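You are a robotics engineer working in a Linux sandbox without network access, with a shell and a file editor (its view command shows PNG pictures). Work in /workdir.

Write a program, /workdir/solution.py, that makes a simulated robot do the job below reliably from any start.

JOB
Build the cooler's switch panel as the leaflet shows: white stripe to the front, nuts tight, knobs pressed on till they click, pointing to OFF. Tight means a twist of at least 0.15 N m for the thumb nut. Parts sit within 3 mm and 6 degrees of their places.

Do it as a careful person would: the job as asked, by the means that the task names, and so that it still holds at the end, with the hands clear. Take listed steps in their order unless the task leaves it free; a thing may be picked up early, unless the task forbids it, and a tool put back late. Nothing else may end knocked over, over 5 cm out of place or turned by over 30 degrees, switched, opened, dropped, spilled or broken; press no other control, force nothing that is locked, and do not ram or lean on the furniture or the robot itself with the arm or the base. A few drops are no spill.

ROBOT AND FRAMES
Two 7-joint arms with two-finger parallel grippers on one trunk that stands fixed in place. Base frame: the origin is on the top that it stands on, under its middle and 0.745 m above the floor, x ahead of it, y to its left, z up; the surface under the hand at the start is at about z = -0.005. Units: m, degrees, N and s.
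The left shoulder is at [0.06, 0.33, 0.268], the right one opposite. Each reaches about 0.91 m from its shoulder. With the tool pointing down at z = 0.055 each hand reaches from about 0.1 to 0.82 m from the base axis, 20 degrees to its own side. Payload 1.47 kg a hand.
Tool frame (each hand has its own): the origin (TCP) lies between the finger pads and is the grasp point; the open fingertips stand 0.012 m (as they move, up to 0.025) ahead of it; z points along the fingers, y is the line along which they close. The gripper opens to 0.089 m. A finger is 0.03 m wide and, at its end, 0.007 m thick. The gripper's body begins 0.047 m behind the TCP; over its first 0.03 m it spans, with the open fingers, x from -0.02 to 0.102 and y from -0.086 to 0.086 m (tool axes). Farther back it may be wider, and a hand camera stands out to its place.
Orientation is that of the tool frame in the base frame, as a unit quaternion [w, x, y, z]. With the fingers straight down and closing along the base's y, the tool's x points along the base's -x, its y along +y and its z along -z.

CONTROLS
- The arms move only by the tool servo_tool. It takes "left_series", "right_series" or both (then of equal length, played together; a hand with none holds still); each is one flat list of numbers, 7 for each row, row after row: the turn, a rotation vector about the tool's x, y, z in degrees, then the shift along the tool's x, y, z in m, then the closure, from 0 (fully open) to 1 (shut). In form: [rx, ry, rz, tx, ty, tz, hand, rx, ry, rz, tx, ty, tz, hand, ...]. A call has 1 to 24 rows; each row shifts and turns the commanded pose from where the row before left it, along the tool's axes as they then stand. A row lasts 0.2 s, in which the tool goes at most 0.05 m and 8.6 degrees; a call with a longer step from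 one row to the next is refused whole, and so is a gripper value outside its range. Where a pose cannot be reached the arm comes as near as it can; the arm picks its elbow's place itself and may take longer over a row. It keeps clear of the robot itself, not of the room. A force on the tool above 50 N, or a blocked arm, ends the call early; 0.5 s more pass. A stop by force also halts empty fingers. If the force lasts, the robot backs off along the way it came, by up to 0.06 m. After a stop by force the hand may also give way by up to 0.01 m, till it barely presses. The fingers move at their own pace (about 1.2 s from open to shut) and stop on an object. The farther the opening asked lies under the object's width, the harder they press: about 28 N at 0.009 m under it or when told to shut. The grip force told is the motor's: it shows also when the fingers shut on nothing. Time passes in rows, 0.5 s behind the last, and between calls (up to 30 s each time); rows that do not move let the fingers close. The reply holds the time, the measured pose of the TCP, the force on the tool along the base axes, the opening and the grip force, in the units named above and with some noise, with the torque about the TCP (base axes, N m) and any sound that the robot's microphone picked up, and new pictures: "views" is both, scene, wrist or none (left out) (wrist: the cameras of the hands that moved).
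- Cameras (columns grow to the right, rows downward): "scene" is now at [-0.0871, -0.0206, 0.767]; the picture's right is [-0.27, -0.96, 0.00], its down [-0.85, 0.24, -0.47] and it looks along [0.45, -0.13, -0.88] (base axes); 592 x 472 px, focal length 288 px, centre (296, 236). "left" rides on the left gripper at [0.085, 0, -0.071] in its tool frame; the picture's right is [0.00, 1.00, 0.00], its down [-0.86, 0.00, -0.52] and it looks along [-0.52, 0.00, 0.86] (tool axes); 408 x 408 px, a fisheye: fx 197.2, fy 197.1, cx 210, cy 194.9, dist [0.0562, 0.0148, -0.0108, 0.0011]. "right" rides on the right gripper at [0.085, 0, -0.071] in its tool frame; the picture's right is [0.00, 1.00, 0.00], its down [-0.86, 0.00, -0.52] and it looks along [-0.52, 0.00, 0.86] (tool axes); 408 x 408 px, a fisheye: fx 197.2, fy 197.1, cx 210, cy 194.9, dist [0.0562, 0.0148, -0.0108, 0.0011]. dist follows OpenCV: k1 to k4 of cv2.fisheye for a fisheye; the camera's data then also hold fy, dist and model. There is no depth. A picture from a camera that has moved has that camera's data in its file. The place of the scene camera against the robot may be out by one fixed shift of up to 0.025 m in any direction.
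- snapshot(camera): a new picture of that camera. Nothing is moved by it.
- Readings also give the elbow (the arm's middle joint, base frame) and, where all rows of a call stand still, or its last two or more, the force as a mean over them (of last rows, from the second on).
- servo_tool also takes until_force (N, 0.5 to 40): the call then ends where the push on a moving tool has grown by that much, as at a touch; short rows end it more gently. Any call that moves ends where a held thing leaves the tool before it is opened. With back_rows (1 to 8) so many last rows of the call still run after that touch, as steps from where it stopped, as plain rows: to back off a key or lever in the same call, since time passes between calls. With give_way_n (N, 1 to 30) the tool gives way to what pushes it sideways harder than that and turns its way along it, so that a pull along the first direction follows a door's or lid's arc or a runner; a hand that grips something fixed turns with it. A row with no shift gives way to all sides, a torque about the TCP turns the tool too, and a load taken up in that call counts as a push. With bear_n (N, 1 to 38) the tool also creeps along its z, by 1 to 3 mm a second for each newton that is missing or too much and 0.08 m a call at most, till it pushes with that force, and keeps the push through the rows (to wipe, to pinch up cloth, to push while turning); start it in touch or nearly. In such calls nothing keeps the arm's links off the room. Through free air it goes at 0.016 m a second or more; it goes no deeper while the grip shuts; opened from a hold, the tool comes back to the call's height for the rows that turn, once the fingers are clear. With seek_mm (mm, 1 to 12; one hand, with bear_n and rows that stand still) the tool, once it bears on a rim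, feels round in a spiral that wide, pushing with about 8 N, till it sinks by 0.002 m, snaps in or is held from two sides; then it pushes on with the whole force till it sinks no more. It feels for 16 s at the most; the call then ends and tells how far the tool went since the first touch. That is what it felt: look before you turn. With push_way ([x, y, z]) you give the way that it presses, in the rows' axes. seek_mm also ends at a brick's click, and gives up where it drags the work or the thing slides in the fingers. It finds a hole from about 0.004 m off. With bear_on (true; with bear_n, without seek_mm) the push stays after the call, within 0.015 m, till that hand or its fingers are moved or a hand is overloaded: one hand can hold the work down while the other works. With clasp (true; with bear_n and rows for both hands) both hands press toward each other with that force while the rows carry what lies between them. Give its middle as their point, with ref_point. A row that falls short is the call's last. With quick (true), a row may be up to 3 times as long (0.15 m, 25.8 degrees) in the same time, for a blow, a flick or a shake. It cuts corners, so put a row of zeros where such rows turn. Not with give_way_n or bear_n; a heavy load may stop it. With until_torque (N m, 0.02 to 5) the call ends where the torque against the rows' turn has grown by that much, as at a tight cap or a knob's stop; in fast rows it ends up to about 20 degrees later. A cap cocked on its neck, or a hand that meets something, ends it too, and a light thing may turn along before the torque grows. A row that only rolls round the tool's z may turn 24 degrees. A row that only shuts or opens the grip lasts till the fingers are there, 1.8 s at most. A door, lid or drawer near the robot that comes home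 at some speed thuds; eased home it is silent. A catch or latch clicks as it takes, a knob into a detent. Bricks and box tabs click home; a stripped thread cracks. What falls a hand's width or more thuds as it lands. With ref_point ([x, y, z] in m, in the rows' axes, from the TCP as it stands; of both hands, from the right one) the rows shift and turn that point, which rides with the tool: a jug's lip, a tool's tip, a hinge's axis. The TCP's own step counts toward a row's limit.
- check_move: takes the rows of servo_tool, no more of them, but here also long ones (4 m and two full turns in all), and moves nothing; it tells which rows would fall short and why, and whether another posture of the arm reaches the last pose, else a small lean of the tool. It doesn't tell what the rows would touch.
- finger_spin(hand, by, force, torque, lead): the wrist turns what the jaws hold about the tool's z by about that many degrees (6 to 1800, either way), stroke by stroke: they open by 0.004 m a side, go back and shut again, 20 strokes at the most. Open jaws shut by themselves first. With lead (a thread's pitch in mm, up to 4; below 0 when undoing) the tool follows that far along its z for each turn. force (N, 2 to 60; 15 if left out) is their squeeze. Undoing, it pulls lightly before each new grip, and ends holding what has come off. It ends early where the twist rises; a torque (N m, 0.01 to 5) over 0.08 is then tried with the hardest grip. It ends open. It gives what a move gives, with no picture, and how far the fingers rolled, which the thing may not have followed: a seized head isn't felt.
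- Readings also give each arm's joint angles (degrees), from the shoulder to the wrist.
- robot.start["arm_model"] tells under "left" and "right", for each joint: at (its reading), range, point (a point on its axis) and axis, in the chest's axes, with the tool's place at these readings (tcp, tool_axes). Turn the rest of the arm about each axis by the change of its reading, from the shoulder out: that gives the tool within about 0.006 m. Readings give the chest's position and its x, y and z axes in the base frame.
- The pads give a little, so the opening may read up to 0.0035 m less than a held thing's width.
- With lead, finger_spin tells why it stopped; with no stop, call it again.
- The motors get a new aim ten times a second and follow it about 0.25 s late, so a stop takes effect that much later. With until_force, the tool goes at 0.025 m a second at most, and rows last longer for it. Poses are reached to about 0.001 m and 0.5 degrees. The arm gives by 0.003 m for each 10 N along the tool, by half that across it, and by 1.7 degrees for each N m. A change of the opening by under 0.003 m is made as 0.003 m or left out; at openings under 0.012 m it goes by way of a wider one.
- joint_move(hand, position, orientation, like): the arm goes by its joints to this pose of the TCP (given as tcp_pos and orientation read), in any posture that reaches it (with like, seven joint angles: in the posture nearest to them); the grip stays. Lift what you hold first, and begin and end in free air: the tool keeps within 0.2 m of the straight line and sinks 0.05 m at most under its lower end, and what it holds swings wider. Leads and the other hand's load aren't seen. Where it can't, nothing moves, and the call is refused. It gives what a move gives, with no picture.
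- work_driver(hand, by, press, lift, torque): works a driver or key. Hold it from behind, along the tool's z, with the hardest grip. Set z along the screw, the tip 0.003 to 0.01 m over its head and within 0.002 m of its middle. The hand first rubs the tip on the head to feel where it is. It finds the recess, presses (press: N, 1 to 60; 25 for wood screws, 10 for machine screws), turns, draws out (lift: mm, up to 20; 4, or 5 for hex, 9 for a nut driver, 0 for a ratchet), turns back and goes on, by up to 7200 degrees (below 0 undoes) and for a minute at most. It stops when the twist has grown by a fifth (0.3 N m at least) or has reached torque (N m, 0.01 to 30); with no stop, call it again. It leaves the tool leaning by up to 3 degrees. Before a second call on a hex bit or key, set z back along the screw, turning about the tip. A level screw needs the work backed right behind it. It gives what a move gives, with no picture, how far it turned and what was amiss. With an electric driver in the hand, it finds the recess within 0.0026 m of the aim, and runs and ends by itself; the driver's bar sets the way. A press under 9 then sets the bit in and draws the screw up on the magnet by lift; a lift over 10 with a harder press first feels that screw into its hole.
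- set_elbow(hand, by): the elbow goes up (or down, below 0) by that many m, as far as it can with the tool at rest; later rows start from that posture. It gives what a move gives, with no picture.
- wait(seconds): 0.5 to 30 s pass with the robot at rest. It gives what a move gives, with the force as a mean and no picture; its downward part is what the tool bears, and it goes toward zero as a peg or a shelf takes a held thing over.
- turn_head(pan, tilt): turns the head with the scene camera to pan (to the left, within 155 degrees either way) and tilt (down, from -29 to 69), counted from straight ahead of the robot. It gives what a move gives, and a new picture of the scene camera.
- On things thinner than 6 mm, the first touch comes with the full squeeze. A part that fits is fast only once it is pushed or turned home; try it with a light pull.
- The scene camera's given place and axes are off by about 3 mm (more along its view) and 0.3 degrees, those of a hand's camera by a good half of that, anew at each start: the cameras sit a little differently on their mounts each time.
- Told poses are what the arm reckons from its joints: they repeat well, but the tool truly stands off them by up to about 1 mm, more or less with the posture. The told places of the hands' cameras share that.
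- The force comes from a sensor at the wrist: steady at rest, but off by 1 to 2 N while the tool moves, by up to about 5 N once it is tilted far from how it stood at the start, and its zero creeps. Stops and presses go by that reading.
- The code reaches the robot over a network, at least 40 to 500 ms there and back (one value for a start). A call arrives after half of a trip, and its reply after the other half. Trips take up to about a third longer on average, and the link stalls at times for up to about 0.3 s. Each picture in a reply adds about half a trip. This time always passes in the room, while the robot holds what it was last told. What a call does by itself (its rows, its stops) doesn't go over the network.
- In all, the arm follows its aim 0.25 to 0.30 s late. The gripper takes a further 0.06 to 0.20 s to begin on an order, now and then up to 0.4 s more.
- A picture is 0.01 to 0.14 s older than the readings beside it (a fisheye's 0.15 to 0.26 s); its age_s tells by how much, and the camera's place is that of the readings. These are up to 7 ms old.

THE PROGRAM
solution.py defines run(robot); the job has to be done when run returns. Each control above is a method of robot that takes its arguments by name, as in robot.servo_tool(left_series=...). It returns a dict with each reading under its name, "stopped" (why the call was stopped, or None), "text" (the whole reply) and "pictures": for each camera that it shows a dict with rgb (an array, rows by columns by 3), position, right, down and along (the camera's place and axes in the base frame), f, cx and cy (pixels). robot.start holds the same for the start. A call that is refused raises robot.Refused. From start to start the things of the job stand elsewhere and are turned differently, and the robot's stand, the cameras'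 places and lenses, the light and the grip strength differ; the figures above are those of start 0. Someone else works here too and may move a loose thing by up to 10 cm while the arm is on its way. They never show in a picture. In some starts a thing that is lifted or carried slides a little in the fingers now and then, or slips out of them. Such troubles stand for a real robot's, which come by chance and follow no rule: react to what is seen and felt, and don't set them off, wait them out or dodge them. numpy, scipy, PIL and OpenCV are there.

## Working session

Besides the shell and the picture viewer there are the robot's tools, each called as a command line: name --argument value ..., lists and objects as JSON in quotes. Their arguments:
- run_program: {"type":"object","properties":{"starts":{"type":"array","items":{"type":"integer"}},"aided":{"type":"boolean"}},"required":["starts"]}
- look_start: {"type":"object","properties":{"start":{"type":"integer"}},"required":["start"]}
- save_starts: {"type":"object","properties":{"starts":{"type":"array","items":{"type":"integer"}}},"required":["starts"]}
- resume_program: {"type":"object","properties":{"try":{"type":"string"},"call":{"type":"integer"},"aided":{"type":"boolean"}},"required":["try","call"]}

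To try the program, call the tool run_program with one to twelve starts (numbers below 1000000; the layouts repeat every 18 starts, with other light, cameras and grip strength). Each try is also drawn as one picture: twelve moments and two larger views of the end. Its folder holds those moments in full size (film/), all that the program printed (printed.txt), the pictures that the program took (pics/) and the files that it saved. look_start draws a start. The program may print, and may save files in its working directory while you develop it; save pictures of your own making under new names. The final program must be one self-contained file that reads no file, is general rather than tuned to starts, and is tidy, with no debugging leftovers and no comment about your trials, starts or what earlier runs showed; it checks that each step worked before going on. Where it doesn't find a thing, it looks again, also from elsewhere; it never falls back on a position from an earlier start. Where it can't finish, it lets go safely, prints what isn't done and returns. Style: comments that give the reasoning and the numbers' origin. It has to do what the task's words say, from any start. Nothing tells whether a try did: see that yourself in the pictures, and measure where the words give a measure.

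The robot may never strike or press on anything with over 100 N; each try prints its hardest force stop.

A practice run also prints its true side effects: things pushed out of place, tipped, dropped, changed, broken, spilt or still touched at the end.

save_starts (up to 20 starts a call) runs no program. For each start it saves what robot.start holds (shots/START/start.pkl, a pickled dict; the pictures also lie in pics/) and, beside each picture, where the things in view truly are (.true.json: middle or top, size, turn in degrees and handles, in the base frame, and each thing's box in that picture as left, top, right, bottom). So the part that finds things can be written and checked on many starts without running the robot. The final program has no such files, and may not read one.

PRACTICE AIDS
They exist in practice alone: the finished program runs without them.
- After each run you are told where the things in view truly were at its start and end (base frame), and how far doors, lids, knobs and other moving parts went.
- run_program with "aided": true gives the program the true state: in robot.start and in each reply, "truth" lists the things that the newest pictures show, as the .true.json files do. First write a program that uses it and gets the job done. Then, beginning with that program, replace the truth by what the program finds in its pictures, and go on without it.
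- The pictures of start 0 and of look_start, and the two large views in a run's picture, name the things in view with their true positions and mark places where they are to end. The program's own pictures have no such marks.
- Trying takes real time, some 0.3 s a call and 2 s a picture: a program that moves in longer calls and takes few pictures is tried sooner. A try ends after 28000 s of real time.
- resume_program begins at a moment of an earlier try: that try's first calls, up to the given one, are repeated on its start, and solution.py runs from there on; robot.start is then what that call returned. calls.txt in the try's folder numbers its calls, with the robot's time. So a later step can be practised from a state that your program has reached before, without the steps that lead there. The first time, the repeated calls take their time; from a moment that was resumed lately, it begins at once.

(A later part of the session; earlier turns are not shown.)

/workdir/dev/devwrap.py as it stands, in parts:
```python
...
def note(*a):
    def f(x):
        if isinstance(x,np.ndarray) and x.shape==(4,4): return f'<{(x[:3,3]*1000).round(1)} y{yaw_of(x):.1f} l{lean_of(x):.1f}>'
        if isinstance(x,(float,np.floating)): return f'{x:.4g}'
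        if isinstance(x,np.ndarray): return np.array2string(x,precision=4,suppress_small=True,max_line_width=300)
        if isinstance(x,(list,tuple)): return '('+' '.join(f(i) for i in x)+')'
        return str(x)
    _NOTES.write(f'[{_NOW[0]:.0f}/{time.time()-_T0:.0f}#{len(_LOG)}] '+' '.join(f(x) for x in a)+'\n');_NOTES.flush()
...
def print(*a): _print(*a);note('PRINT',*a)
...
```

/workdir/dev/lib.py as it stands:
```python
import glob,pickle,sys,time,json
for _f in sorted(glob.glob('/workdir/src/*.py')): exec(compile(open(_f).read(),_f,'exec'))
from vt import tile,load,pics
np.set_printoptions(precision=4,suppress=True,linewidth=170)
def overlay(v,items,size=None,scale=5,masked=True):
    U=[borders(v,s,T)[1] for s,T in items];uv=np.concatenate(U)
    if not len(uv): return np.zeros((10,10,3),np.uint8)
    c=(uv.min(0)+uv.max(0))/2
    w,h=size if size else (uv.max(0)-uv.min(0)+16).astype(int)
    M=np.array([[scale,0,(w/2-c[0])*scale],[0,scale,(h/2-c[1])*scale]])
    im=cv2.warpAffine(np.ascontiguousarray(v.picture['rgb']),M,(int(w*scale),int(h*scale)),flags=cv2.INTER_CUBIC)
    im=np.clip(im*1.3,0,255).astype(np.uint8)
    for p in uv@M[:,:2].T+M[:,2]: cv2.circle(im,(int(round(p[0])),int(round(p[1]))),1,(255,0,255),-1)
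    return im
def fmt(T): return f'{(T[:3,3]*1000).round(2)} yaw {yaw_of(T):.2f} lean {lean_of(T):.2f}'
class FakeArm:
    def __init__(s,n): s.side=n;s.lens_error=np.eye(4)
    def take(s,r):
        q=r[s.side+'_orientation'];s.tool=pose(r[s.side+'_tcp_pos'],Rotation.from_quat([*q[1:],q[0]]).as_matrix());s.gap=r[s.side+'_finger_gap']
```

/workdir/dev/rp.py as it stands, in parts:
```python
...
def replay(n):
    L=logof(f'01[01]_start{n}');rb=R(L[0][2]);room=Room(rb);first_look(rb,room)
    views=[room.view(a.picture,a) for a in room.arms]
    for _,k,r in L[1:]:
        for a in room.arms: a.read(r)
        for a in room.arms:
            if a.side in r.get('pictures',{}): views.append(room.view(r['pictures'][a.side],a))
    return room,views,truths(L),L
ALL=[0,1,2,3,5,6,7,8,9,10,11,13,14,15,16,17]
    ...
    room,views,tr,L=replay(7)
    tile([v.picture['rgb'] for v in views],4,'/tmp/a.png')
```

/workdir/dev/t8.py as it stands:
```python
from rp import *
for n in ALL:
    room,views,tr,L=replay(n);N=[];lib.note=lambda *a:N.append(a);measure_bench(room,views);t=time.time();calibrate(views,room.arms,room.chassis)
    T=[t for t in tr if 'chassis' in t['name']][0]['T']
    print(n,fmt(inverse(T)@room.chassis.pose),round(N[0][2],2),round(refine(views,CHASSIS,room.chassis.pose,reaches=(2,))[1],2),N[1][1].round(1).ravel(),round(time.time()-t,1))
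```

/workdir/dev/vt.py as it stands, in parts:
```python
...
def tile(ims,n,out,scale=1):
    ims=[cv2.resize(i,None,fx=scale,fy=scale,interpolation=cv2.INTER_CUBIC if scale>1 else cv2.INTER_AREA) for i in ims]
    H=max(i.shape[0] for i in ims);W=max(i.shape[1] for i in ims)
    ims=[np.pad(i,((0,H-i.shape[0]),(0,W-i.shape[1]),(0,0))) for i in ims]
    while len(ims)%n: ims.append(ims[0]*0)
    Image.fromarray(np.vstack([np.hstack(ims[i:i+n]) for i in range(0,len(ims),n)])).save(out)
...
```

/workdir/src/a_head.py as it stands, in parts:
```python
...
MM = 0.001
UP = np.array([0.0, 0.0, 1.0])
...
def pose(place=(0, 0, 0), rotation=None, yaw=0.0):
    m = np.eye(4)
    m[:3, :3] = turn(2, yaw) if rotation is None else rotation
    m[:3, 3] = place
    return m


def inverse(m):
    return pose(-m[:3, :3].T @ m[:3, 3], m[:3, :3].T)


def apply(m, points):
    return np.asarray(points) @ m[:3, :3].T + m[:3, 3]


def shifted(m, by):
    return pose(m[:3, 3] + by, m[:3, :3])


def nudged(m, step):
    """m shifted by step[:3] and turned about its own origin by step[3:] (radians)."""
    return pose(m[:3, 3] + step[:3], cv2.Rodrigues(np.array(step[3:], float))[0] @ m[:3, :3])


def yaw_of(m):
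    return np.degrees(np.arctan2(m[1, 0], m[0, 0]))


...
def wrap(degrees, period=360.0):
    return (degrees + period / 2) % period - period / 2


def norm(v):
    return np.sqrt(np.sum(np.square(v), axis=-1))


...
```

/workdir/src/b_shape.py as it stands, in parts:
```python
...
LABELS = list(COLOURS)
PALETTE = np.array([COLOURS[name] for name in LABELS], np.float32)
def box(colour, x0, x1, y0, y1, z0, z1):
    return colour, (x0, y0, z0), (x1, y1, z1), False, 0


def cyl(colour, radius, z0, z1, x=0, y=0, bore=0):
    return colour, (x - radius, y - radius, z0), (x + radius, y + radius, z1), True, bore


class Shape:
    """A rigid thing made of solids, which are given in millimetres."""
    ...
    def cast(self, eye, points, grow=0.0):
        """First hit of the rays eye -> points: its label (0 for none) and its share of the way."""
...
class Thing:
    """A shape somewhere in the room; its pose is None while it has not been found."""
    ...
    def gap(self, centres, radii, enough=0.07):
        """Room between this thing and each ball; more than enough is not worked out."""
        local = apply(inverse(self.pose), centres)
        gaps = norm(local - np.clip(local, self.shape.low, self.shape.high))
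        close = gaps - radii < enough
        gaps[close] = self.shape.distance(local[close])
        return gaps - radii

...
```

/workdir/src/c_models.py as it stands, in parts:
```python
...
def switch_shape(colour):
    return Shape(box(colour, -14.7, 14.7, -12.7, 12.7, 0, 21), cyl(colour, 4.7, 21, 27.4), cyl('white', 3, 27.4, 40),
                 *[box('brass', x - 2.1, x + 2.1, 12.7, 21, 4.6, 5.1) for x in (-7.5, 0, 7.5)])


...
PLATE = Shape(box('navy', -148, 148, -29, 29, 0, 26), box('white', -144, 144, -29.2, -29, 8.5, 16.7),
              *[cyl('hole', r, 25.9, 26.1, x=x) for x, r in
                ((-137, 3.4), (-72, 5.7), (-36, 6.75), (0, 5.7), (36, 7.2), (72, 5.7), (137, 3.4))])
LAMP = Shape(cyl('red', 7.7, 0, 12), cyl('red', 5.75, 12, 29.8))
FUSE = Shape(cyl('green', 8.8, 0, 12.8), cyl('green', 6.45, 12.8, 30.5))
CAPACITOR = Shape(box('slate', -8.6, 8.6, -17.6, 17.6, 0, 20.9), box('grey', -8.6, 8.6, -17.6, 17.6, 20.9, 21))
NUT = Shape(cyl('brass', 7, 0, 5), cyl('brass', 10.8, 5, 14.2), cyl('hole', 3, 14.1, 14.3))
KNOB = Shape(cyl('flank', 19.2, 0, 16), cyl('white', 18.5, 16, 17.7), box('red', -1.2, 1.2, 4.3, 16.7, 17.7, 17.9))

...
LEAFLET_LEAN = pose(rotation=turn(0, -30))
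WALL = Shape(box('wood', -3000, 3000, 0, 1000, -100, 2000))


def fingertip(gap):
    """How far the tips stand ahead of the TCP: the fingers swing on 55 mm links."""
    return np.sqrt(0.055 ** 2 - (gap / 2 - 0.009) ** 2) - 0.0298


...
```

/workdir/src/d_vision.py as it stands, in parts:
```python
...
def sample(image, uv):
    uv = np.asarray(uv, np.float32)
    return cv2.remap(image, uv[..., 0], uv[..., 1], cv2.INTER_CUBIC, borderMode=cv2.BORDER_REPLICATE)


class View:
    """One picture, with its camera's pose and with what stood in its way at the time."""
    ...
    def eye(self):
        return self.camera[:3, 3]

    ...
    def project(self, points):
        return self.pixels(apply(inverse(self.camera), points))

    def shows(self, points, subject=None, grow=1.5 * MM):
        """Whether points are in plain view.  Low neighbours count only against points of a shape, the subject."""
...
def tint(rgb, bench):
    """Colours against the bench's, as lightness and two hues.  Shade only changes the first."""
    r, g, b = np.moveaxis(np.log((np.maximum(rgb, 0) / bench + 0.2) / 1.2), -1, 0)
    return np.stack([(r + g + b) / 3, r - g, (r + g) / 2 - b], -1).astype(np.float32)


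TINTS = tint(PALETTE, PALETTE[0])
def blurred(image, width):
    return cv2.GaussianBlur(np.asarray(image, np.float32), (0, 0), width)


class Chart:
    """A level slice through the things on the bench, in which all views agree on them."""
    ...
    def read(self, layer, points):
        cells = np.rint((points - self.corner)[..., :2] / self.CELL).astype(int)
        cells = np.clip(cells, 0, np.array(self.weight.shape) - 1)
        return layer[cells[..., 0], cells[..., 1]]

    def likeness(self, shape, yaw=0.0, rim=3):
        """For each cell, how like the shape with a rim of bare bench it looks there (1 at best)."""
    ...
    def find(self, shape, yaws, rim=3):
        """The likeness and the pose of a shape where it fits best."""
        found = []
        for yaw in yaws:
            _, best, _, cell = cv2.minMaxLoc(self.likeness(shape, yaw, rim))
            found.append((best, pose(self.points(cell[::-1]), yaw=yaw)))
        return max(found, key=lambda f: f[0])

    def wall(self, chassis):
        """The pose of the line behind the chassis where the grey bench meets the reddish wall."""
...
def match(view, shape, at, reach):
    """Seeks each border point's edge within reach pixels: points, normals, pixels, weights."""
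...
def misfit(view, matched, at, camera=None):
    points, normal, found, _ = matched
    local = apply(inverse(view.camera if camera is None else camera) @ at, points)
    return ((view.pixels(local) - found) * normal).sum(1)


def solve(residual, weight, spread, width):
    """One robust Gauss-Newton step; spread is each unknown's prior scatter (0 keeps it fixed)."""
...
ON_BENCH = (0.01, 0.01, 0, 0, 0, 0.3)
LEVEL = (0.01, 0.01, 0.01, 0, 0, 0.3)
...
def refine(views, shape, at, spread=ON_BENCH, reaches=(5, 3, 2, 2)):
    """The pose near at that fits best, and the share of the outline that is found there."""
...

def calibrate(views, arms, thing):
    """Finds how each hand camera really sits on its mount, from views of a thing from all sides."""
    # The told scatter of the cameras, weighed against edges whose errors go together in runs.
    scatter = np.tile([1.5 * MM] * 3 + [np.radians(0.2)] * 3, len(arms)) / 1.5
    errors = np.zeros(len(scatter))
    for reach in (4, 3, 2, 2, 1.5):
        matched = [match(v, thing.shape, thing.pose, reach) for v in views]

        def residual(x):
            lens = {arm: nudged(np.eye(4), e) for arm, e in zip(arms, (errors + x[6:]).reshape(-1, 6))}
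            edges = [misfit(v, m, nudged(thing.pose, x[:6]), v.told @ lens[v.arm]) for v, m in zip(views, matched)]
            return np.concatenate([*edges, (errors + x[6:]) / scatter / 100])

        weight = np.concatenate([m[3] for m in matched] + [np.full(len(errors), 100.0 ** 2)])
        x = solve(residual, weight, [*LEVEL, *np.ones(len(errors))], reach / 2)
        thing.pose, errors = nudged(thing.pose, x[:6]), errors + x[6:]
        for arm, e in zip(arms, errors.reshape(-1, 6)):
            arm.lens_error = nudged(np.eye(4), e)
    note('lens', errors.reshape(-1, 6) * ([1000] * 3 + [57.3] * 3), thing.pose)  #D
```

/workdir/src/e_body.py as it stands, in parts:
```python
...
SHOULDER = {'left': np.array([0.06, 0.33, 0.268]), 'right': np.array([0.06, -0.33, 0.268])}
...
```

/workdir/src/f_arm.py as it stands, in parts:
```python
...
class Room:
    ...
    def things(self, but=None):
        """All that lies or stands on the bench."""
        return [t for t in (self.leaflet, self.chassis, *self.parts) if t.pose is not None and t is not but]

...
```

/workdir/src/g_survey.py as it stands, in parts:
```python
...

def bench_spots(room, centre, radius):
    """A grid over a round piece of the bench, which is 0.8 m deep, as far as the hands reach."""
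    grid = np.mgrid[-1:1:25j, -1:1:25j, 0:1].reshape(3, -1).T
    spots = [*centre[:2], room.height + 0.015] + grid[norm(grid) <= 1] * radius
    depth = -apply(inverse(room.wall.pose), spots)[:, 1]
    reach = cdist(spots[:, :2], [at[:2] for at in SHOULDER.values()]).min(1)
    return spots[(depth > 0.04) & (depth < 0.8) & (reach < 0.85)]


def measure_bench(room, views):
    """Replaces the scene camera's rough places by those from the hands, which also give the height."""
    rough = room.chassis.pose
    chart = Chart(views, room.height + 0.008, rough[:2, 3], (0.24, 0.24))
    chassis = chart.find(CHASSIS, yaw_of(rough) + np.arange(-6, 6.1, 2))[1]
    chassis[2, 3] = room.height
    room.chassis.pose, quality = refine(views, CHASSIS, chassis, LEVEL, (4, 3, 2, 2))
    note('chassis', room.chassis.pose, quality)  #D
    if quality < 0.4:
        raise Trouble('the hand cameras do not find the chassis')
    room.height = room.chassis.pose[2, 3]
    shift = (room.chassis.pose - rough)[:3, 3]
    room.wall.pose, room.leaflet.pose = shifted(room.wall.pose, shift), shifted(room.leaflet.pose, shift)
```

```bash
cd /workdir && python - <<'EOF'
p='src/c_models.py';s=open(p).read()
s=s.replace('''WALL = Shape(box('wood', -3000, 3000, 0, 1000, -100, 2000))
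''','''WALL = Shape(box('wood', -3000, 3000, 0, 1000, -100, 2000))

# The wide open fingers' pads and tips in the tool frame, as their camera sees them.
PADS = Shape(*[solid for s in (1, -1) for solid in (
    box('hole', -13.8, 13.8, s * 44.2, s * 46.2, -30, 11.1), box('hole', -14.6, 14.6, s * 46.2, s * 52.2, -30, 11.9),
    box('any', 0, 20, s * 45, s * 56, -30, 0), box('any', -20, 20, s * 41, s * 56, -40, -28))])
''')
open(p,'w').write(s)
p='src/d_vision.py';s=open(p).read()
a=s.index("def calibrate(")
s=s[:a]+'''def calibrate(views, arms, thing):
    """Finds how each hand camera really sits on its mount, and with that where the thing is.

    Views of the thing from all sides tell how a camera is turned, its own fingers tell where it is.
    """
    own = [View(dict(arm.picture, rgb=np.mean([v.picture['rgb'] for v in views if v.arm is arm], 0)), arm.mount, arm)
           for arm in arms]
    for reach in (8, 5, 3, 2, 1.5):
        near = [match(v, PADS, np.eye(4), reach) for v in own]
        far = [match(v, thing.shape, thing.pose, min(reach, 3)) for v in views]

        def residual(x):
            lens = {arm: nudged(arm.lens_error, step) for arm, step in zip(arms, x[6:].reshape(-1, 6))}
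            places = [np.eye(4)] * len(own) + [nudged(thing.pose, x[:6])] * len(views)
            return np.concatenate([misfit(v, m, at, v.told @ lens[v.arm]) for v, m, at in zip(own + views, near + far, places)])

        weight = np.concatenate([3 * m[3] for m in near] + [m[3] for m in far])
        x = solve(residual, weight, LEVEL + (0.002, 0.002, 0.002, 0.003, 0.003, 0.003) * len(arms), reach / 2)
        thing.pose = nudged(thing.pose, x[:6])
        for arm, step in zip(arms, x[6:].reshape(-1, 6)):
            arm.lens_error = nudged(arm.lens_error, step)
    note('lens', *[np.r_[a.lens_error[:3, 3] * 1000, cv2.Rodrigues(a.lens_error[:3, :3])[0].ravel() * 57.3].round(2) for a in arms], thing.pose)  #D
'''
open(p,'w').write(s)
EOF
cd dev; sed -i 's/N\[1\]\[1\].round(1).ravel()/N[1][1],N[1][2]/' t8.py; python t8.py
```

```text
0 [ 0.28 -0.08 -1.52] yaw 0.41 lean 0.00 0.92 0.93 [-1.76 -0.3  -1.43  0.03  0.27 -0.16] [-0.22 -0.43 -0.45 -0.11  0.07 -0.1 ] 1.4
1 [-0.74  0.38 -1.16] yaw -0.13 lean 0.00 0.73 0.87 [-1.48  1.7  -0.5   0.11 -0.07 -0.05] [ 0.1  -0.76 -1.77  0.1   0.07  0.11] 1.2
2 [ 0.21 -0.5  -1.1 ] yaw -0.24 lean 0.00 0.57 0.91 [-2.65  0.07  2.96 -0.06  0.11 -0.15] [ 1.35  1.14 -3.44  0.22  0.02  0.27] 1.3
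3 [ 0.19 -0.22 -1.58] yaw 0.03 lean 0.00 0.76 0.87 [-1.58 -0.13 -1.63 -0.02  0.09 -0.15] [ 1.35  0.68 -4.39  0.01 -0.04 -0.13] 1.3
5 [ 0.03  0.42 -0.95] yaw 0.08 lean 0.00 0.78 0.9 [-0.33  0.06  3.99 -0.1   0.03 -0.16] [-0.09  1.45 -2.49  0.1  -0.13  0.2 ] 1.6
6 [ 1.92 -0.63 -1.02] yaw 0.25 lean 0.00 0.89 0.92 [-0.47  0.01  0.79  0.23  0.06 -0.03] [ 1.06 -1.08  1.26 -0.01 -0.06 -0.14] 1.3
7 [-0.83 -0.77 -1.64] yaw 0.20 lean 0.00 0.71 0.89 [-0.66  2.12  0.54  0.09 -0.17 -0.18] [-0.12  0.48 -1.88  0.11 -0.13 -0.1 ] 1.6
8 [-0.11  1.1  -1.23] yaw -0.04 lean 0.00 0.71 0.86 [-0.78  1.19  1.02  0.    0.24 -0.28] [-0.12 -1.76 -1.48  0.03  0.01 -0.01] 1.5
9 [ 0.66 -0.15 -1.54] yaw 0.33 lean 0.00 0.8 0.89 [-0.75  0.7   5.54  0.15  0.06 -0.04] [-1.27  0.81  0.24 -0.01  0.24  0.15] 1.2
10 [ 0.58  0.81 -2.36] yaw -0.18 lean 0.00 0.72 0.9 [ 0.34 -1.74  0.32  0.21  0.11  0.08] [-0.11  0.57  0.44  0.11 -0.15  0.02] 1.1
11 [ 0.12  0.12 -2.94] yaw -0.10 lean 0.00 0.72 0.87 [-2.24 -1.13 -1.95  0.04  0.01  0.09] [ 1.26 -1.89  0.66 -0.04 -0.21 -0.07] 1.3
13 [-0.24 -0.3  -1.31] yaw 0.33 lean 0.00 0.82 0.87 [-0.56 -1.31  1.3   0.02 -0.24  0.04] [ 0.61  0.35  0.55  0.09 -0.15 -0.02] 1.1
14 [-0.26 -0.08 -1.76] yaw -0.27 lean 0.00 0.66 0.86 [-1.15 -0.07  2.79 -0.02  0.27 -0.04] [ 1.53  2.23 -1.11 -0.01  0.05 -0.19] 1.5
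15 [ 0.36  0.17 -1.4 ] yaw 0.10 lean 0.00 0.65 0.87 [-1.57  0.42 -0.44  0.04 -0.12  0.05] [ 1.44 -1.08  3.65  0.07 -0.08  0.15] 1.3
16 [ 0.16 -0.1  -1.03] yaw -0.20 lean 0.00 0.71 0.91 [-0.88 -2.64  1.82  0.17  0.22  0.25] [-1.11 -0.88 -1.17  0.13  0.04 -0.2 ] 1.3
17 [ 0.06 -0.7  -1.22] yaw 0.56 lean 0.00 0.67 0.86 [-2.48  2.35  1.09  0.07  0.16 -0.06] [ 1.57 -0.7  -2.35 -0.09  0.06 -0.24] 1.4
```

```bash
cd /workdir && cat >> src/d_vision.py <<'EOF'


def colours_about(view, shape, at, points):
    """What the shape should show and what the view does show along rays through some of its points."""
    eye = apply(inverse(at), view.eye)
    label, share = shape.cast(eye, points)
    ends = apply(at, eye + (points - eye) * np.where(label > 0, share, (eye[2] - MM) / (eye - points)[:, 2])[:, None])
    shown = view.shows(ends, shape)
    return label[shown], sample(view.rgb, view.project(ends)[None])[0][shown]


def surroundings(shape):
    """Points scattered through the shape's box and 8 mm around it."""
    rim = np.array([8, 8, 0]) * MM
    return np.random.default_rng(0).uniform(shape.low - rim, shape.high + rim, (400, 3))


def resemblance(views, shape, at):
    """How well the colours in the views agree with the shape standing on bare bench at a pose (1 at best)."""
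    seen, promised = [], []
    for view in views:
        label, rgb = colours_about(view, shape, at, surroundings(shape))
        if min((label == 0).sum(), (label > 0).sum()) > 20:
            seen.append(tint(rgb, np.maximum(np.median(rgb[label == 0], 0), 1)))
            promised.append(TINTS[label])
    if not seen:
        return 0.0
    a, b = np.concatenate(seen), np.concatenate(promised)
    plain = a.mean(0) @ b.mean(0)
    return 2 * ((a * b).sum(1).mean() - plain) / ((a * a + b * b).sum(1).mean() - 2 * plain)


def mark_evidence(views, shape, at, colour, otherwise):
    """Roughly how many pixels say that the shape's solids of one colour are where the pose puts them.

    Pixels that show the colour that would be there otherwise count against; hidden ones don't count.
    """
    k, total = np.flatnonzero(shape.label == LABELS.index(colour)), 0.0
    spread = np.random.default_rng(0).uniform(-0.7, 0.7, (40, 1, 3))
    points = (shape.centre[k] + spread * shape.half[k]).reshape(-1, 3)
    plain = LABELS.index(otherwise)
    way = tint(PALETTE[shape.label[k[0]]], PALETTE[plain])
    for view in views:
        label, rgb = colours_about(view, shape, at, np.concatenate([points, surroundings(shape)]))
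        if (label == plain).sum() > 10:
            found = tint(rgb[label == shape.label[k[0]]], np.maximum(np.median(rgb[label == plain], 0), 1))
            scale = view.picture['f'] / norm(view.eye - at[:3, 3]) * MM
            total += np.clip(found @ way / (way @ way) - 0.2, -0.2, 1).sum() * scale ** 2
    return total
EOF
cat > src/h_parts.py <<'EOF'


# ----------------------------------------------------------------------------
# The parts: how each is found and how it may be held
# ----------------------------------------------------------------------------

class Part(Thing):
    """A loose part.

    widths maps each yaw of the hand against the part to the part's width there, in mm.
    tips are the heights of the fingertips over its foot, the best first, and offsets places along it.
    period is the turn after which it fits its seat again, and mark tells its front from its back.
    """

    def __init__(self, name, shape, widths, tips, period, mark=None, offsets=(0,)):
        super().__init__(name, shape)
        self.widths, self.tips, self.period, self.mark, self.offsets = widths, tips, period, mark, offsets
        self.round = shape.round[0]
        self.seated = False

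    def fit(self, views, starts, reaches=(4, 3, 2, 2)):
        """The best of the poses near some starts, with a score from 0 to 1."""
        fits = [refine(views, self.shape, at, ON_BENCH[:5] + (0,) if self.round else ON_BENCH, reaches) for at in starts]
        return max(((quality * resemblance(views, self.shape, at), at) for at, quality in fits), key=lambda f: f[0])

    def face(self, views, at):
        """The pose at, turned so that the part's mark is where the views show it."""
        if self.mark:
            for turns in (np.arange(0, 360, 8), np.arange(-6, 6.1)) if self.round else ((0, 180),):
                at = max((at @ pose(yaw=t) for t in turns), key=lambda p: mark_evidence(views, self.shape, p, *self.mark))
        return at


def all_parts():
    def all_round(width, first=0):
        return dict.fromkeys(range(first, 360, 30), width)

    # The fingertips stay over the 8 mm high frames and rings, and over the feet of lamp and fuse holder.
    parts = [Part(colour + ' switch', switch_shape(colour), {0: 26, 90: 30, 180: 26, 270: 30}, (10,), 360, ('brass', 'bench'))
             for colour in ('yellow', 'black', 'blue')]
    parts += [Part('fuse holder', FUSE, all_round(13), (15,), 30), Part('pilot lamp', LAMP, all_round(12), (14.5,), 30),
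              Part('capacitor', CAPACITOR, {0: 36, 90: 18, 180: 36, 270: 18}, (12,), 180),
              Part('face plate', PLATE, {0: 58, 180: 58}, (9, 14), 360, ('white', 'navy'), (0, 30, -30, 60, -60))]
    parts += [Part('thumb nut', NUT, all_round(22), (4,), 30) for _ in range(2)]
    # A knob has twelve flats.  Taken by its corners it would turn in the fingers.
    return parts + [Part('pointer knob', KNOB, all_round(38, 15), (3.5, 8), 360, ('red', 'white')) for _ in range(3)]


def peaks(layer, count, floor):
    """The cells of the highest local maxima."""
    cells = np.argwhere((layer == cv2.dilate(layer, np.ones((9, 9)))) & (layer > floor))
    return cells[np.argsort(-layer[tuple(cells.T)])[:count]]


def find_parts(room, views, wanted, centre, span):
    """Gives a pose to each wanted part that the views show within span of centre."""
    chart = Chart(views, room.height + 0.016, centre, (span, span))
    cells = np.stack(np.indices(chart.weight.shape), -1)
    ground = chart.points(cells) * [1, 1, 0] + (room.height + 0.003) * UP
    free = (chart.weight > 1) & on_bench(room, ground)
    for thing in room.body + room.things():
        free[free] = thing.gap(ground[free], 0.006, 0) > 0
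    # The grey capacitor is sought last, as whatever breaks the bench's plain surface and is nothing else.
    for part in sorted(wanted, key=lambda p: (p.shape is CAPACITOR, -p.shape.size)):
        if part.shape is PLATE:
            places = [[chart.find(PLATE, range(0, 180, 4))[1]]]
        else:
            layer = blurred(chart.detail, 3) * 20 if part.shape is CAPACITOR else chart.likeness(part.shape)
            places = [[pose(chart.points(cell), yaw=yaw) for yaw in ([0] if part.round else range(0, 180, 30))]
                      for cell in peaks(layer * free, 8 if part.shape is CAPACITOR else 3, 0.15)]
        found = []
        for starts in places:
            middle = starts[0][:3, 3]
            near = sorted((v for v in views if v.shows(middle[None])[0]), key=lambda v: norm(v.eye - middle))
            score, at = part.fit(near[:5], [shifted(at, (room.height - middle[2]) * UP) for at in starts]) if near else (0, None)
            note('cand', part.name, score, at)  #D
            found.append((score, at, near))
            if score > SURE:
                break
        score, at, near = max(found, key=lambda f: f[0], default=(0, None, None))
        if score > LIKELY:
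            part.pose = part.face(near, at)
            free[free] = part.gap(ground[free], 0.008, 0) > 0
            note('found', part.name, score, part.pose)  #D
            for view in views:
                view.neighbours.append(Thing(part.name, part.shape, part.pose))


SURE, LIKELY = 1.0, 0.2
EOF
python - <<'EOF'
p='src/g_survey.py';s=open(p).read()
a=s.index("def bench_spots");b=s.index("def measure_bench")
s=s[:a]+'''def on_bench(room, points):
    """Whether points are over the bench, which is 0.8 m deep, and within a hand's reach."""
    depth = -apply(inverse(room.wall.pose), points)[..., 1]
    reach = np.minimum(*[norm((points - at)[..., :2]) for at in SHOULDER.values()])
    return (depth > 0.04) & (depth < 0.82) & (reach < 0.85)


def bench_spots(room, centre, radius):
    """A grid over a round piece of the bench."""
    grid = np.mgrid[-1:1:25j, -1:1:25j, 0:1].reshape(3, -1).T
    spots = [*centre[:2], room.height + 0.015] + grid[norm(grid) <= 1] * radius
    return spots[on_bench(room, spots)]


'''+s[b:]
s=s.replace("""    room.height = room.chassis.pose[2, 3]
""","""    calibrate(views, room.arms, room.chassis)
    room.height = room.chassis.pose[2, 3]
""")
open(p,'w').write(s)
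EOF
cd dev && cat > t8.py <<'EOF'
from rp import *
from multiprocessing import Pool
def one(n):
    room,views,tr,L=replay(n);N=[];lib.note=lambda *a:N.append(a);measure_bench(room,views);t=time.time();room.parts=all_parts()
    find_parts(room,views,room.parts,room.chassis.middle,0.66);out=[]
    def err(name,T):
        c=min([t for t in tr if t['name']==name],key=lambda t:norm((t['T']-T)[:2,3]));return norm((c['T']-T)[:2,3])*1000,wrap(yaw_of(T)-yaw_of(c['T']))
    C=[(a[1],a[2],err(a[1],a[3])[0]) for a in N if a[0]=='cand' and a[3] is not None]
    F=[(p.name,*err(p.name,p.pose),p.period) if p.pose is not None else (p.name,999,0,30) for p in room.parts]
    print(n,round(time.time()-t,1),'dz',round(1000*(room.height-np.mean([t['T'][2,3] for t in tr if 'chas' not in t['name']])),1),' '.join(f'{a[:3]} {d:.1f}'+(f'/{wrap(y,p):.0f}' if p>30 else '') for a,d,y,p in F),flush=True)
    return C
with Pool(2) as P: C=sum(P.map(one,ALL),[])
for name in dict.fromkeys(c[0] for c in C):
    print(name,'true',np.sort([c[1] for c in C if c[0]==name and c[2]<5])[[0,1,2,-8,-1]].round(2),'false',np.sort([0,0,0]+[c[1] for c in C if c[0]==name and c[2]>=5])[-3:].round(2))
EOF
python t8.py
```

```text
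0 11.8 dz -1.5 yel 0.8/-2 bla 0.6/-0 blu 1.0/7 fus 0.0 pil 0.4 cap 999.0 fac 0.5/0 thu 0.3 thu 0.4 poi 0.7/-2 poi 0.2/1 poi 0.6/-1
2 12.4 dz -1.1 yel 0.6/1 bla 0.6/0 blu 0.7/-0 fus 0.8 pil 0.6 cap 999.0 fac 999.0 thu 0.8 thu 0.6 poi 1.6/-4 poi 0.6/-5 poi 0.4/-5
3 10.6 dz -1.6 yel 1.0/-6 bla 999.0 blu 0.7/-0 fus 0.8 pil 0.5 cap 999.0 fac 0.4/-0 thu 0.4 thu 0.5 poi 1.9/-4 poi 1.0/-3 poi 0.8/-2
1 12.0 dz -1.2 yel 1.7/-3 bla 1.3/-1 blu 1.0/2 fus 0.6 pil 0.3 cap 999.0 fac 999.0 thu 0.2 thu 0.5 poi 0.9/1 poi 1.1/-2 poi 0.9/0
7 10.5 dz -1.6 yel 1.6/10 bla 0.4/-4 blu 0.7/1 fus 0.3 pil 0.9 cap 999.0 fac 0.9/-0 thu 0.4 thu 1.0 poi 0.9/0 poi 1.6/-5 poi 1.0/3
5 11.9 dz -1.0 yel 0.9/4 bla 8.9/-1 blu 0.2/1 fus 0.4 pil 0.9 cap 999.0 fac 0.7/0 thu 0.6 thu 0.7 poi 1.3/-4 poi 0.7/3 poi 0.5/2
6 9.4 dz -1.0 yel 1.5/-0 bla 1.7/-1 blu 1.8/-1 fus 2.3 pil 1.2 cap 999.0 fac 1.1/0 thu 1.0 thu 0.8 poi 0.8/-1 poi 999.0 poi 999.0
8 12.3 dz -1.2 yel 0.9/0 bla 5.0/-3 blu 1.6/-1 fus 0.9 pil 0.9 cap 999.0 fac 999.0 thu 1.1 thu 2.2 poi 1.0/0 poi 0.4/2 poi 0.3/-2
9 11.5 dz -1.5 yel 0.5/1 bla 0.5/-0 blu 0.7/0 fus 0.5 pil 0.5 cap 9.4/82 fac 1.1/0 thu 1.3 thu 0.7 poi 1.2/0 poi 0.8/-2 poi 1.0/-7
11 9.9 dz -2.9 yel 0.5/-3 bla 0.7/1 blu 1.0/-0 fus 0.5 pil 1.0 cap 0.6/1 fac 0.4/0 thu 0.6 thu 0.5 poi 1.2/-4 poi 1.0/-1 poi 0.6/-3
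10 11.1 dz -2.4 yel 0.5/-1 bla 0.3/1 blu 0.6/1 fus 1.4 pil 1.6 cap 999.0 fac 0.9/0 thu 0.9 thu 1.0 poi 0.6/-1 poi 0.3/-3 poi 0.9/0
13 10.9 dz -1.3 yel 0.5/0 bla 0.7/-105 blu 0.4/-0 fus 0.3 pil 0.6 cap 999.0 fac 999.0 thu 1.1 thu 1.3 poi 1.0/1 poi 1.7/-0 poi 1.4/0
14 10.2 dz -1.8 yel 1.4/-2 bla 0.9/1 blu 0.7/3 fus 0.8 pil 0.5 cap 999.0 fac 999.0 thu 0.9 thu 0.7 poi 0.8/-3 poi 0.6/1 poi 0.7/1
16 9.3 dz -1.0 yel 0.6/-3 bla 0.8/0 blu 0.9/-0 fus 1.0 pil 0.6 cap 999.0 fac 0.3/-0 thu 0.5 thu 0.4 poi 0.6/-3 poi 0.9/2 poi 0.7/-3
15 11.6 dz -1.4 yel 0.3/2 bla 0.3/0 blu 0.3/0 fus 0.4 pil 0.6 cap 999.0 fac 0.2/-0 thu 0.4 thu 0.2 poi 1.7/-5 poi 1.0/0 poi 0.7/-2
17 12.7 dz -1.2 yel 1.3/-1 bla 0.6/-1 blu 1.2/0 fus 0.5 pil 0.3 cap 999.0 fac 999.0 thu 0.5 thu 0.7 poi 0.5/1 poi 0.8/0 poi 1.0/2
face plate true [0.07 0.12 0.13 0.26 0.43] false [0.   0.02 0.05]
yellow switch true [0.33 0.4  0.4  0.52 0.64] false [0.08 0.08 0.12]
black switch true [0.31 0.37 0.52 0.56 0.67] false [0.19 0.29 0.33]
blue switch true [0.34 0.36 0.37 0.42 0.58] false [0.07 0.08 0.09]
pointer knob true [0.   0.   0.   0.44 0.53] false [0.18 0.18 0.23]
fuse holder true [0.49 0.58 0.6  0.66 0.73] false [0.11 0.13 0.2 ]
pilot lamp true [0.48 0.5  0.6  0.67 0.74] false [0.23 0.23 0.27]
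thumb nut true [0.41 0.41 0.47 0.76 0.88] false [0.09 0.14 0.14]Traceback (most recent call last):
  File "/workdir/dev/t8.py", line 14, in <module>
    print(name,'true',np.sort([c[1] for c in C if c[0]==name and c[2]<5])[[0,1,2,-8,-1]].round(2),'false',np.sort([0,0,0]+[c[1] for c in C if c[0]==name and c[2]>=5])[-3:].round(2))
                      ~~~~~~~~~~~~~~~~~~~~~~~~~~~~~~~~~~~~~~~~~~~~~~~~~~~^^^^^^^^^^^^^^^
IndexError: index 1 is out of bounds for axis 0 with size 1
```

```bash
cd /workdir/dev && cat > t10.py <<'EOF'
from rp import *
ims=[]
for n,name,i in ((6,'pointer knob',1),(3,'black switch',0),(8,'black switch',0),(0,'capacitor',0),(1,'capacitor',0),(7,'capacitor',0),(14,'capacitor',0),(9,'capacitor',0)):
    room,views,tr,L=replay(n);measure_bench(room,views)
    T=[t for t in tr if t['name']==name][i]['T'];T[2,3]=room.height;p=[p for p in all_parts() if p.name==name][0]
    m=T[:3,3]+0.016*UP;near=sorted((v for v in views if v.shows(m[None])[0]),key=lambda v:norm(v.eye-m))[:5]
    at,q=refine(near,p.shape,T);print(n,name,len(near),fmt(inverse(T)@at),round(q,2),round(resemblance(near,p.shape,at),2))
    ims+=[overlay(v,[(p.shape,T)],size=(36,36),scale=5) for v in near]+[np.zeros((9,9,3),np.uint8)]*(5-len(near))
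tile(ims,10,'/tmp/a.png')
EOF
python t10.py
```

```text
6 pointer knob 2 [1.26 0.55 0.  ] yaw 5.31 lean 0.00 1.0 0.59
3 black switch 4 [0.36 0.31 0.  ] yaw -0.39 lean 0.00 0.75 0.6
8 black switch 4 [-0.93  0.27  0.  ] yaw -0.40 lean 0.00 0.76 0.66
0 capacitor 5 [-0.65  0.07  0.  ] yaw -0.01 lean 0.00 0.72 0.53
1 capacitor 5 [ 0.06 -0.34  0.  ] yaw 0.56 lean 0.00 0.67 0.53
7 capacitor 5 [ 0.74 -0.4   0.  ] yaw 2.06 lean 0.00 0.8 0.66
14 capacitor 5 [0.15 1.34 0.  ] yaw 1.09 lean 0.00 0.87 0.66
9 capacitor 3 [0.55 0.11 0.  ] yaw 0.33 lean 0.00 0.89 0.76
```

View /tmp/a.png

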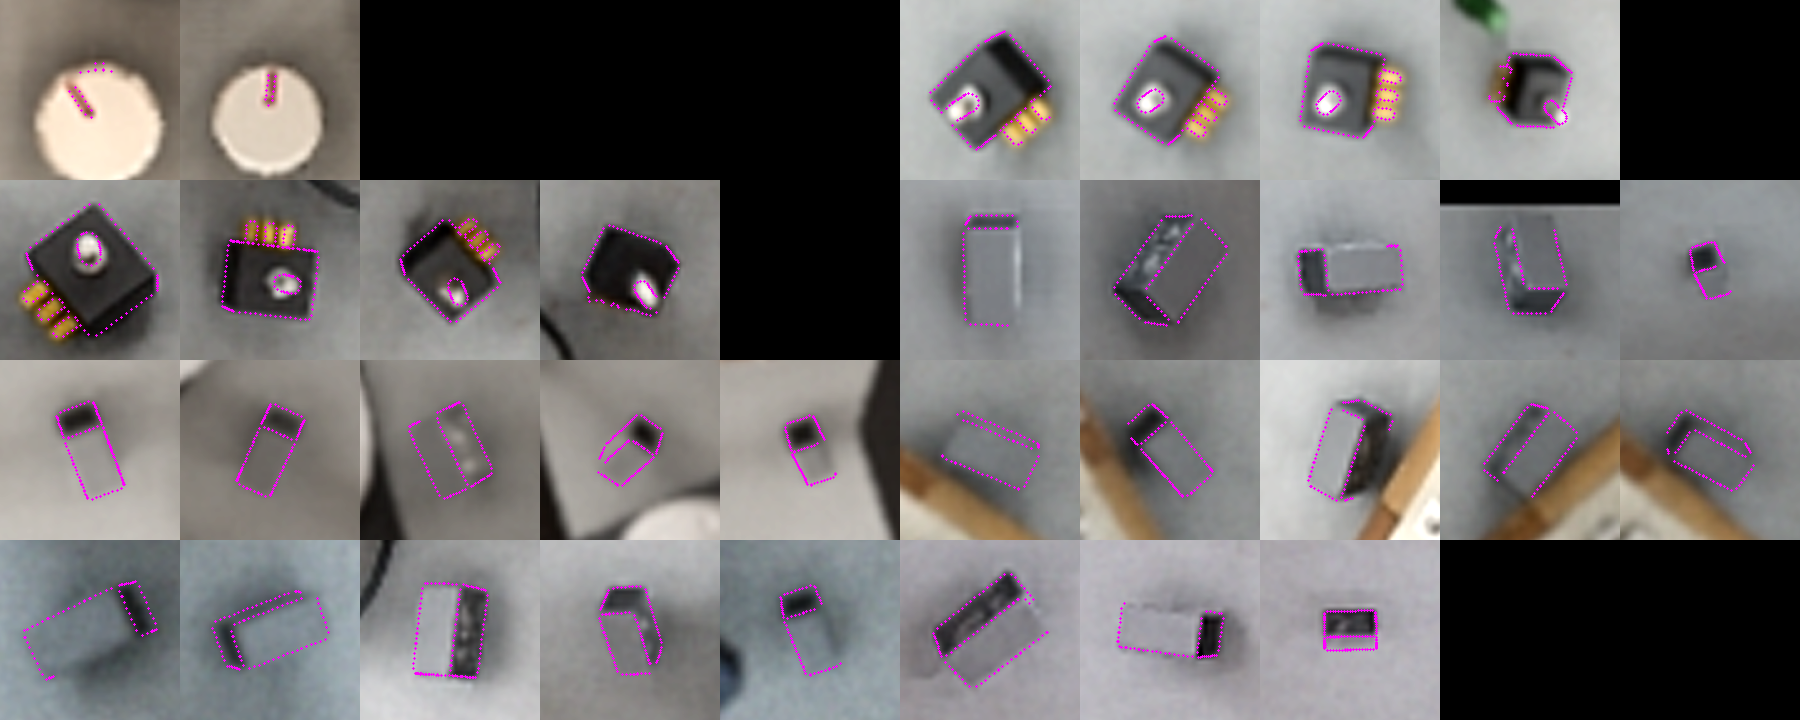

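```bash
cd /workdir && python - <<'EOF'
p='src/c_models.py';s=open(p).read()
s=s.replace("cyl('flank', 19.2, 0, 16), cyl('white', 18.5, 16, 17.7), box('red', -1.2, 1.2, 4.3, 16.7, 17.7, 17.9)","cyl('flank', 19, 0, 16.2), cyl('white', 19, 16.2, 17.3), box('red', -1.2, 1.2, 4.3, 16.7, 17.7, 17.9)")
open(p,'w').write(s)
p='src/d_vision.py';s=open(p).read()
s=s.replace('''def colours_about(''','''def aim(views, shape, poses, span):
    """The one of some poses at one place, shifted by up to span, that best explains the colours seen."""
    cell = shape.size / 14
    inner = 20
    outer = inner + int(span / cell) + 1
    steps = np.stack(np.mgrid[-outer:outer + 1, -outer:outer + 1, 0:1], -1)[:, :, 0] * cell
    grid = apply(poses[0], shape.middle) + steps
    core = grid[outer - inner:outer + inner + 1, outer - inner:outer + inner + 1]
    gains = np.zeros((len(poses), *[2 * (outer - inner) + 1] * 2))
    for view in views:
        shown = view.shows(grid.reshape(-1, 3), shape).reshape(grid.shape[:2])
        if not shown.any():
            continue
        rgb = sample(view.rgb, view.project(grid))
        tints = tint(rgb, np.maximum(np.median(rgb[shown], 0), 1)) * shown[..., None]
        for gain, at in zip(gains, map(inverse, poses)):
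            pattern = TINTS[shape.cast(apply(at, view.eye), apply(at, core.reshape(-1, 3)))[0]].reshape(core.shape)
            gain += 2 * cv2.matchTemplate(tints, pattern, cv2.TM_CCORR)
            gain -= 0.7 * cv2.matchTemplate(np.float32(shown), (pattern ** 2).sum(-1), cv2.TM_CCORR)
    best, i, j = np.unravel_index(gains.argmax(), gains.shape)
    return shifted(poses[best], steps[i + inner, j + inner])


def colours_about(''')
s=s.replace('''    rim = np.array([8, 8, 0]) * MM
    return np.random.default_rng(0).uniform(shape.low - rim, shape.high + rim, (400, 3))''','''    rim = np.array([10, 10, 0]) * MM
    return np.random.default_rng(0).uniform(shape.low - rim, shape.high + rim, (500, 3))''').replace("box and 8 mm around","box and 10 mm around")
s=s.replace('''    seen, promised = [], []
''','''    seen, promised, weights = [], [], []
''').replace('''            promised.append(TINTS[label])
''','''            promised.append(TINTS[label])
            weights.append(np.where(label > 0, (label == 0).mean(), (label > 0).mean()))
''').replace('''    a, b = np.concatenate(seen), np.concatenate(promised)
    plain = a.mean(0) @ b.mean(0)
    return 2 * ((a * b).sum(1).mean() - plain) / ((a * a + b * b).sum(1).mean() - 2 * plain)
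''','''    a, b, w = map(np.concatenate, (seen, promised, weights))
    plain = (w @ a) @ (w @ b) / w.sum()
    return 2 * (w @ (a * b).sum(1) - plain) / (w @ (a * a + b * b).sum(1) - 2 * plain)
''')
open(p,'w').write(s)
p='src/h_parts.py';s=open(p).read()
a=s.index("    def fit(self");b=s.index("    def face(")
s=s[:a]+'''    def fit(self, views, poses, span=0.018):
        """A score from 0 to 1 and the pose that fits best near one of some poses."""
        spread = ON_BENCH[:5] + (0,) if self.round else ON_BENCH
        at, quality = refine(views, self.shape, aim(views, self.shape, poses, span), spread, (3, 2, 2))
        return quality * resemblance(views, self.shape, at), at

'''+s[b:]
s=s.replace("range(0, 180, 30))]","range(0, part.period, 15))]")
open(p,'w').write(s)
EOF
cd dev; sed -i 's/\[\[0,1,2,-8,-1\]\]/[[0,1,2,-3,-1]]/' t8.py; python t8.py
```

```text
2 15.4 dz -1.1 yel 0.7/-96 bla 0.6/0 blu 0.7/-1 fus 0.8 pil 0.5 cap 999.0 fac 0.3/-0 thu 0.8 thu 0.6 poi 0.7/-3 poi 1.3/-1 poi 1.1/-2
0 15.2 dz -1.5 yel 0.8/-1 bla 0.6/-1 blu 0.9/1 fus 0.0 pil 0.4 cap 8.9/-83 fac 0.5/0 thu 0.4 thu 0.3 poi 0.8/-2 poi 0.2/3 poi 0.3/0
3 14.9 dz -1.6 yel 0.7/-3 bla 0.5/-1 blu 0.7/-0 fus 0.8 pil 0.4 cap 999.0 fac 0.4/-0 thu 0.4 thu 0.5 poi 1.2/-3 poi 0.7/-1 poi 0.6/-1
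1 16.8 dz -1.2 yel 1.8/-3 bla 1.0/0 blu 1.0/1 fus 0.6 pil 0.3 cap 999.0 fac 999.0 thu 0.2 thu 0.5 poi 1.3/-4 poi 0.9/0 poi 1.0/0
7 14.7 dz -1.6 yel 0.5/-8 bla 2.5/89 blu 0.4/0 fus 0.3 pil 0.9 cap 999.0 fac 0.9/-0 thu 0.4 thu 0.9 poi 1.0/1 poi 0.9/-1 poi 1.7/-3
5 15.8 dz -1.0 yel 0.9/4 bla 1.1/0 blu 0.1/1 fus 0.4 pil 0.9 cap 999.0 fac 0.7/0 thu 0.6 thu 0.7 poi 0.7/-1 poi 0.8/-2 poi 0.7/-0
6 12.9 dz -1.0 yel 1.4/1 bla 1.7/-1 blu 1.8/-1 fus 2.3 pil 1.2 cap 999.0 fac 1.1/0 thu 1.0 thu 0.8 poi 0.5/0 poi 0.7/-1 poi 0.5/-2
8 16.0 dz -1.2 yel 0.8/0 bla 1.3/2 blu 1.5/-1 fus 0.9 pil 0.9 cap 999.0 fac 999.0 thu 1.1 thu 2.2 poi 0.3/-2 poi 0.2/1 poi 0.7/1
9 13.6 dz -1.5 yel 0.7/0 bla 0.5/-0 blu 0.7/-0 fus 0.5 pil 0.5 cap 0.7/0 fac 1.1/0 thu 1.3 thu 0.6 poi 0.2/-4 poi 0.3/-3 poi 0.9/-1
11 13.4 dz -2.9 yel 0.6/1 bla 0.7/0 blu 0.9/-1 fus 0.5 pil 1.0 cap 0.6/1 fac 0.4/0 thu 0.6 thu 0.5 poi 1.2/-5 poi 0.9/-1 poi 1.0/0
10 12.2 dz -2.4 yel 0.4/1 bla 0.4/-1 blu 0.7/1 fus 1.4 pil 1.6 cap 0.3/-1 fac 0.9/0 thu 0.9 thu 1.0 poi 0.4/-2 poi 0.7/-1 poi 0.2/-2
13 14.8 dz -1.3 yel 0.6/0 bla 1.0/-1 blu 0.2/0 fus 0.3 pil 0.6 cap 999.0 fac 999.0 thu 1.1 thu 1.3 poi 0.7/-2 poi 1.6/-0 poi 1.5/0
14 12.6 dz -1.8 yel 1.1/-102 bla 1.0/1 blu 0.6/3 fus 0.8 pil 0.5 cap 999.0 fac 0.3/-0 thu 0.9 thu 0.7 poi 0.8/-4 poi 0.6/-0 poi 0.9/0
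16 11.8 dz -1.0 yel 0.6/1 bla 0.7/-0 blu 1.0/-1 fus 1.1 pil 0.6 cap 999.0 fac 0.3/-0 thu 0.4 thu 0.4 poi 0.6/-3 poi 0.5/1 poi 0.7/-4
15 14.2 dz -1.4 yel 0.3/1 bla 0.3/0 blu 0.3/0 fus 0.4 pil 0.6 cap 0.3/1 fac 0.2/-0 thu 0.4 thu 0.2 poi 1.4/-2 poi 0.9/-1 poi 1.2/-4
17 13.6 dz -1.2 yel 1.3/-1 bla 0.6/-1 blu 1.2/0 fus 0.5 pil 0.3 cap 298.8/-68 fac 1.0/1 thu 0.5 thu 0.7 poi 0.4/0 poi 1.0/-1 poi 1.2/3
face plate true [0.15 0.19 0.22 0.52 0.62] false [0.   0.   0.02]
yellow switch true [0.31 0.39 0.42 0.63 0.74] false [0.07 0.07 0.08]
black switch true [0.45 0.47 0.55 0.74 0.8 ] false [0.18 0.24 0.27]
blue switch true [0.37 0.38 0.4  0.56 0.6 ] false [0.05 0.08 0.09]
pointer knob true [0.37 0.37 0.37 0.56 0.59] false [0.17 0.17 0.25]
fuse holder true [0.46 0.56 0.58 0.67 0.73] false [0.16 0.16 0.24]
pilot lamp true [0.45 0.5  0.59 0.71 0.73] false [0.22 0.23 0.27]
thumb nut true [0.38 0.38 0.45 0.73 0.85] false [0.08 0.12 0.12]
capacitor true [0.27 0.35 0.56 0.35 0.64] false [0.23 0.24 0.27]
```

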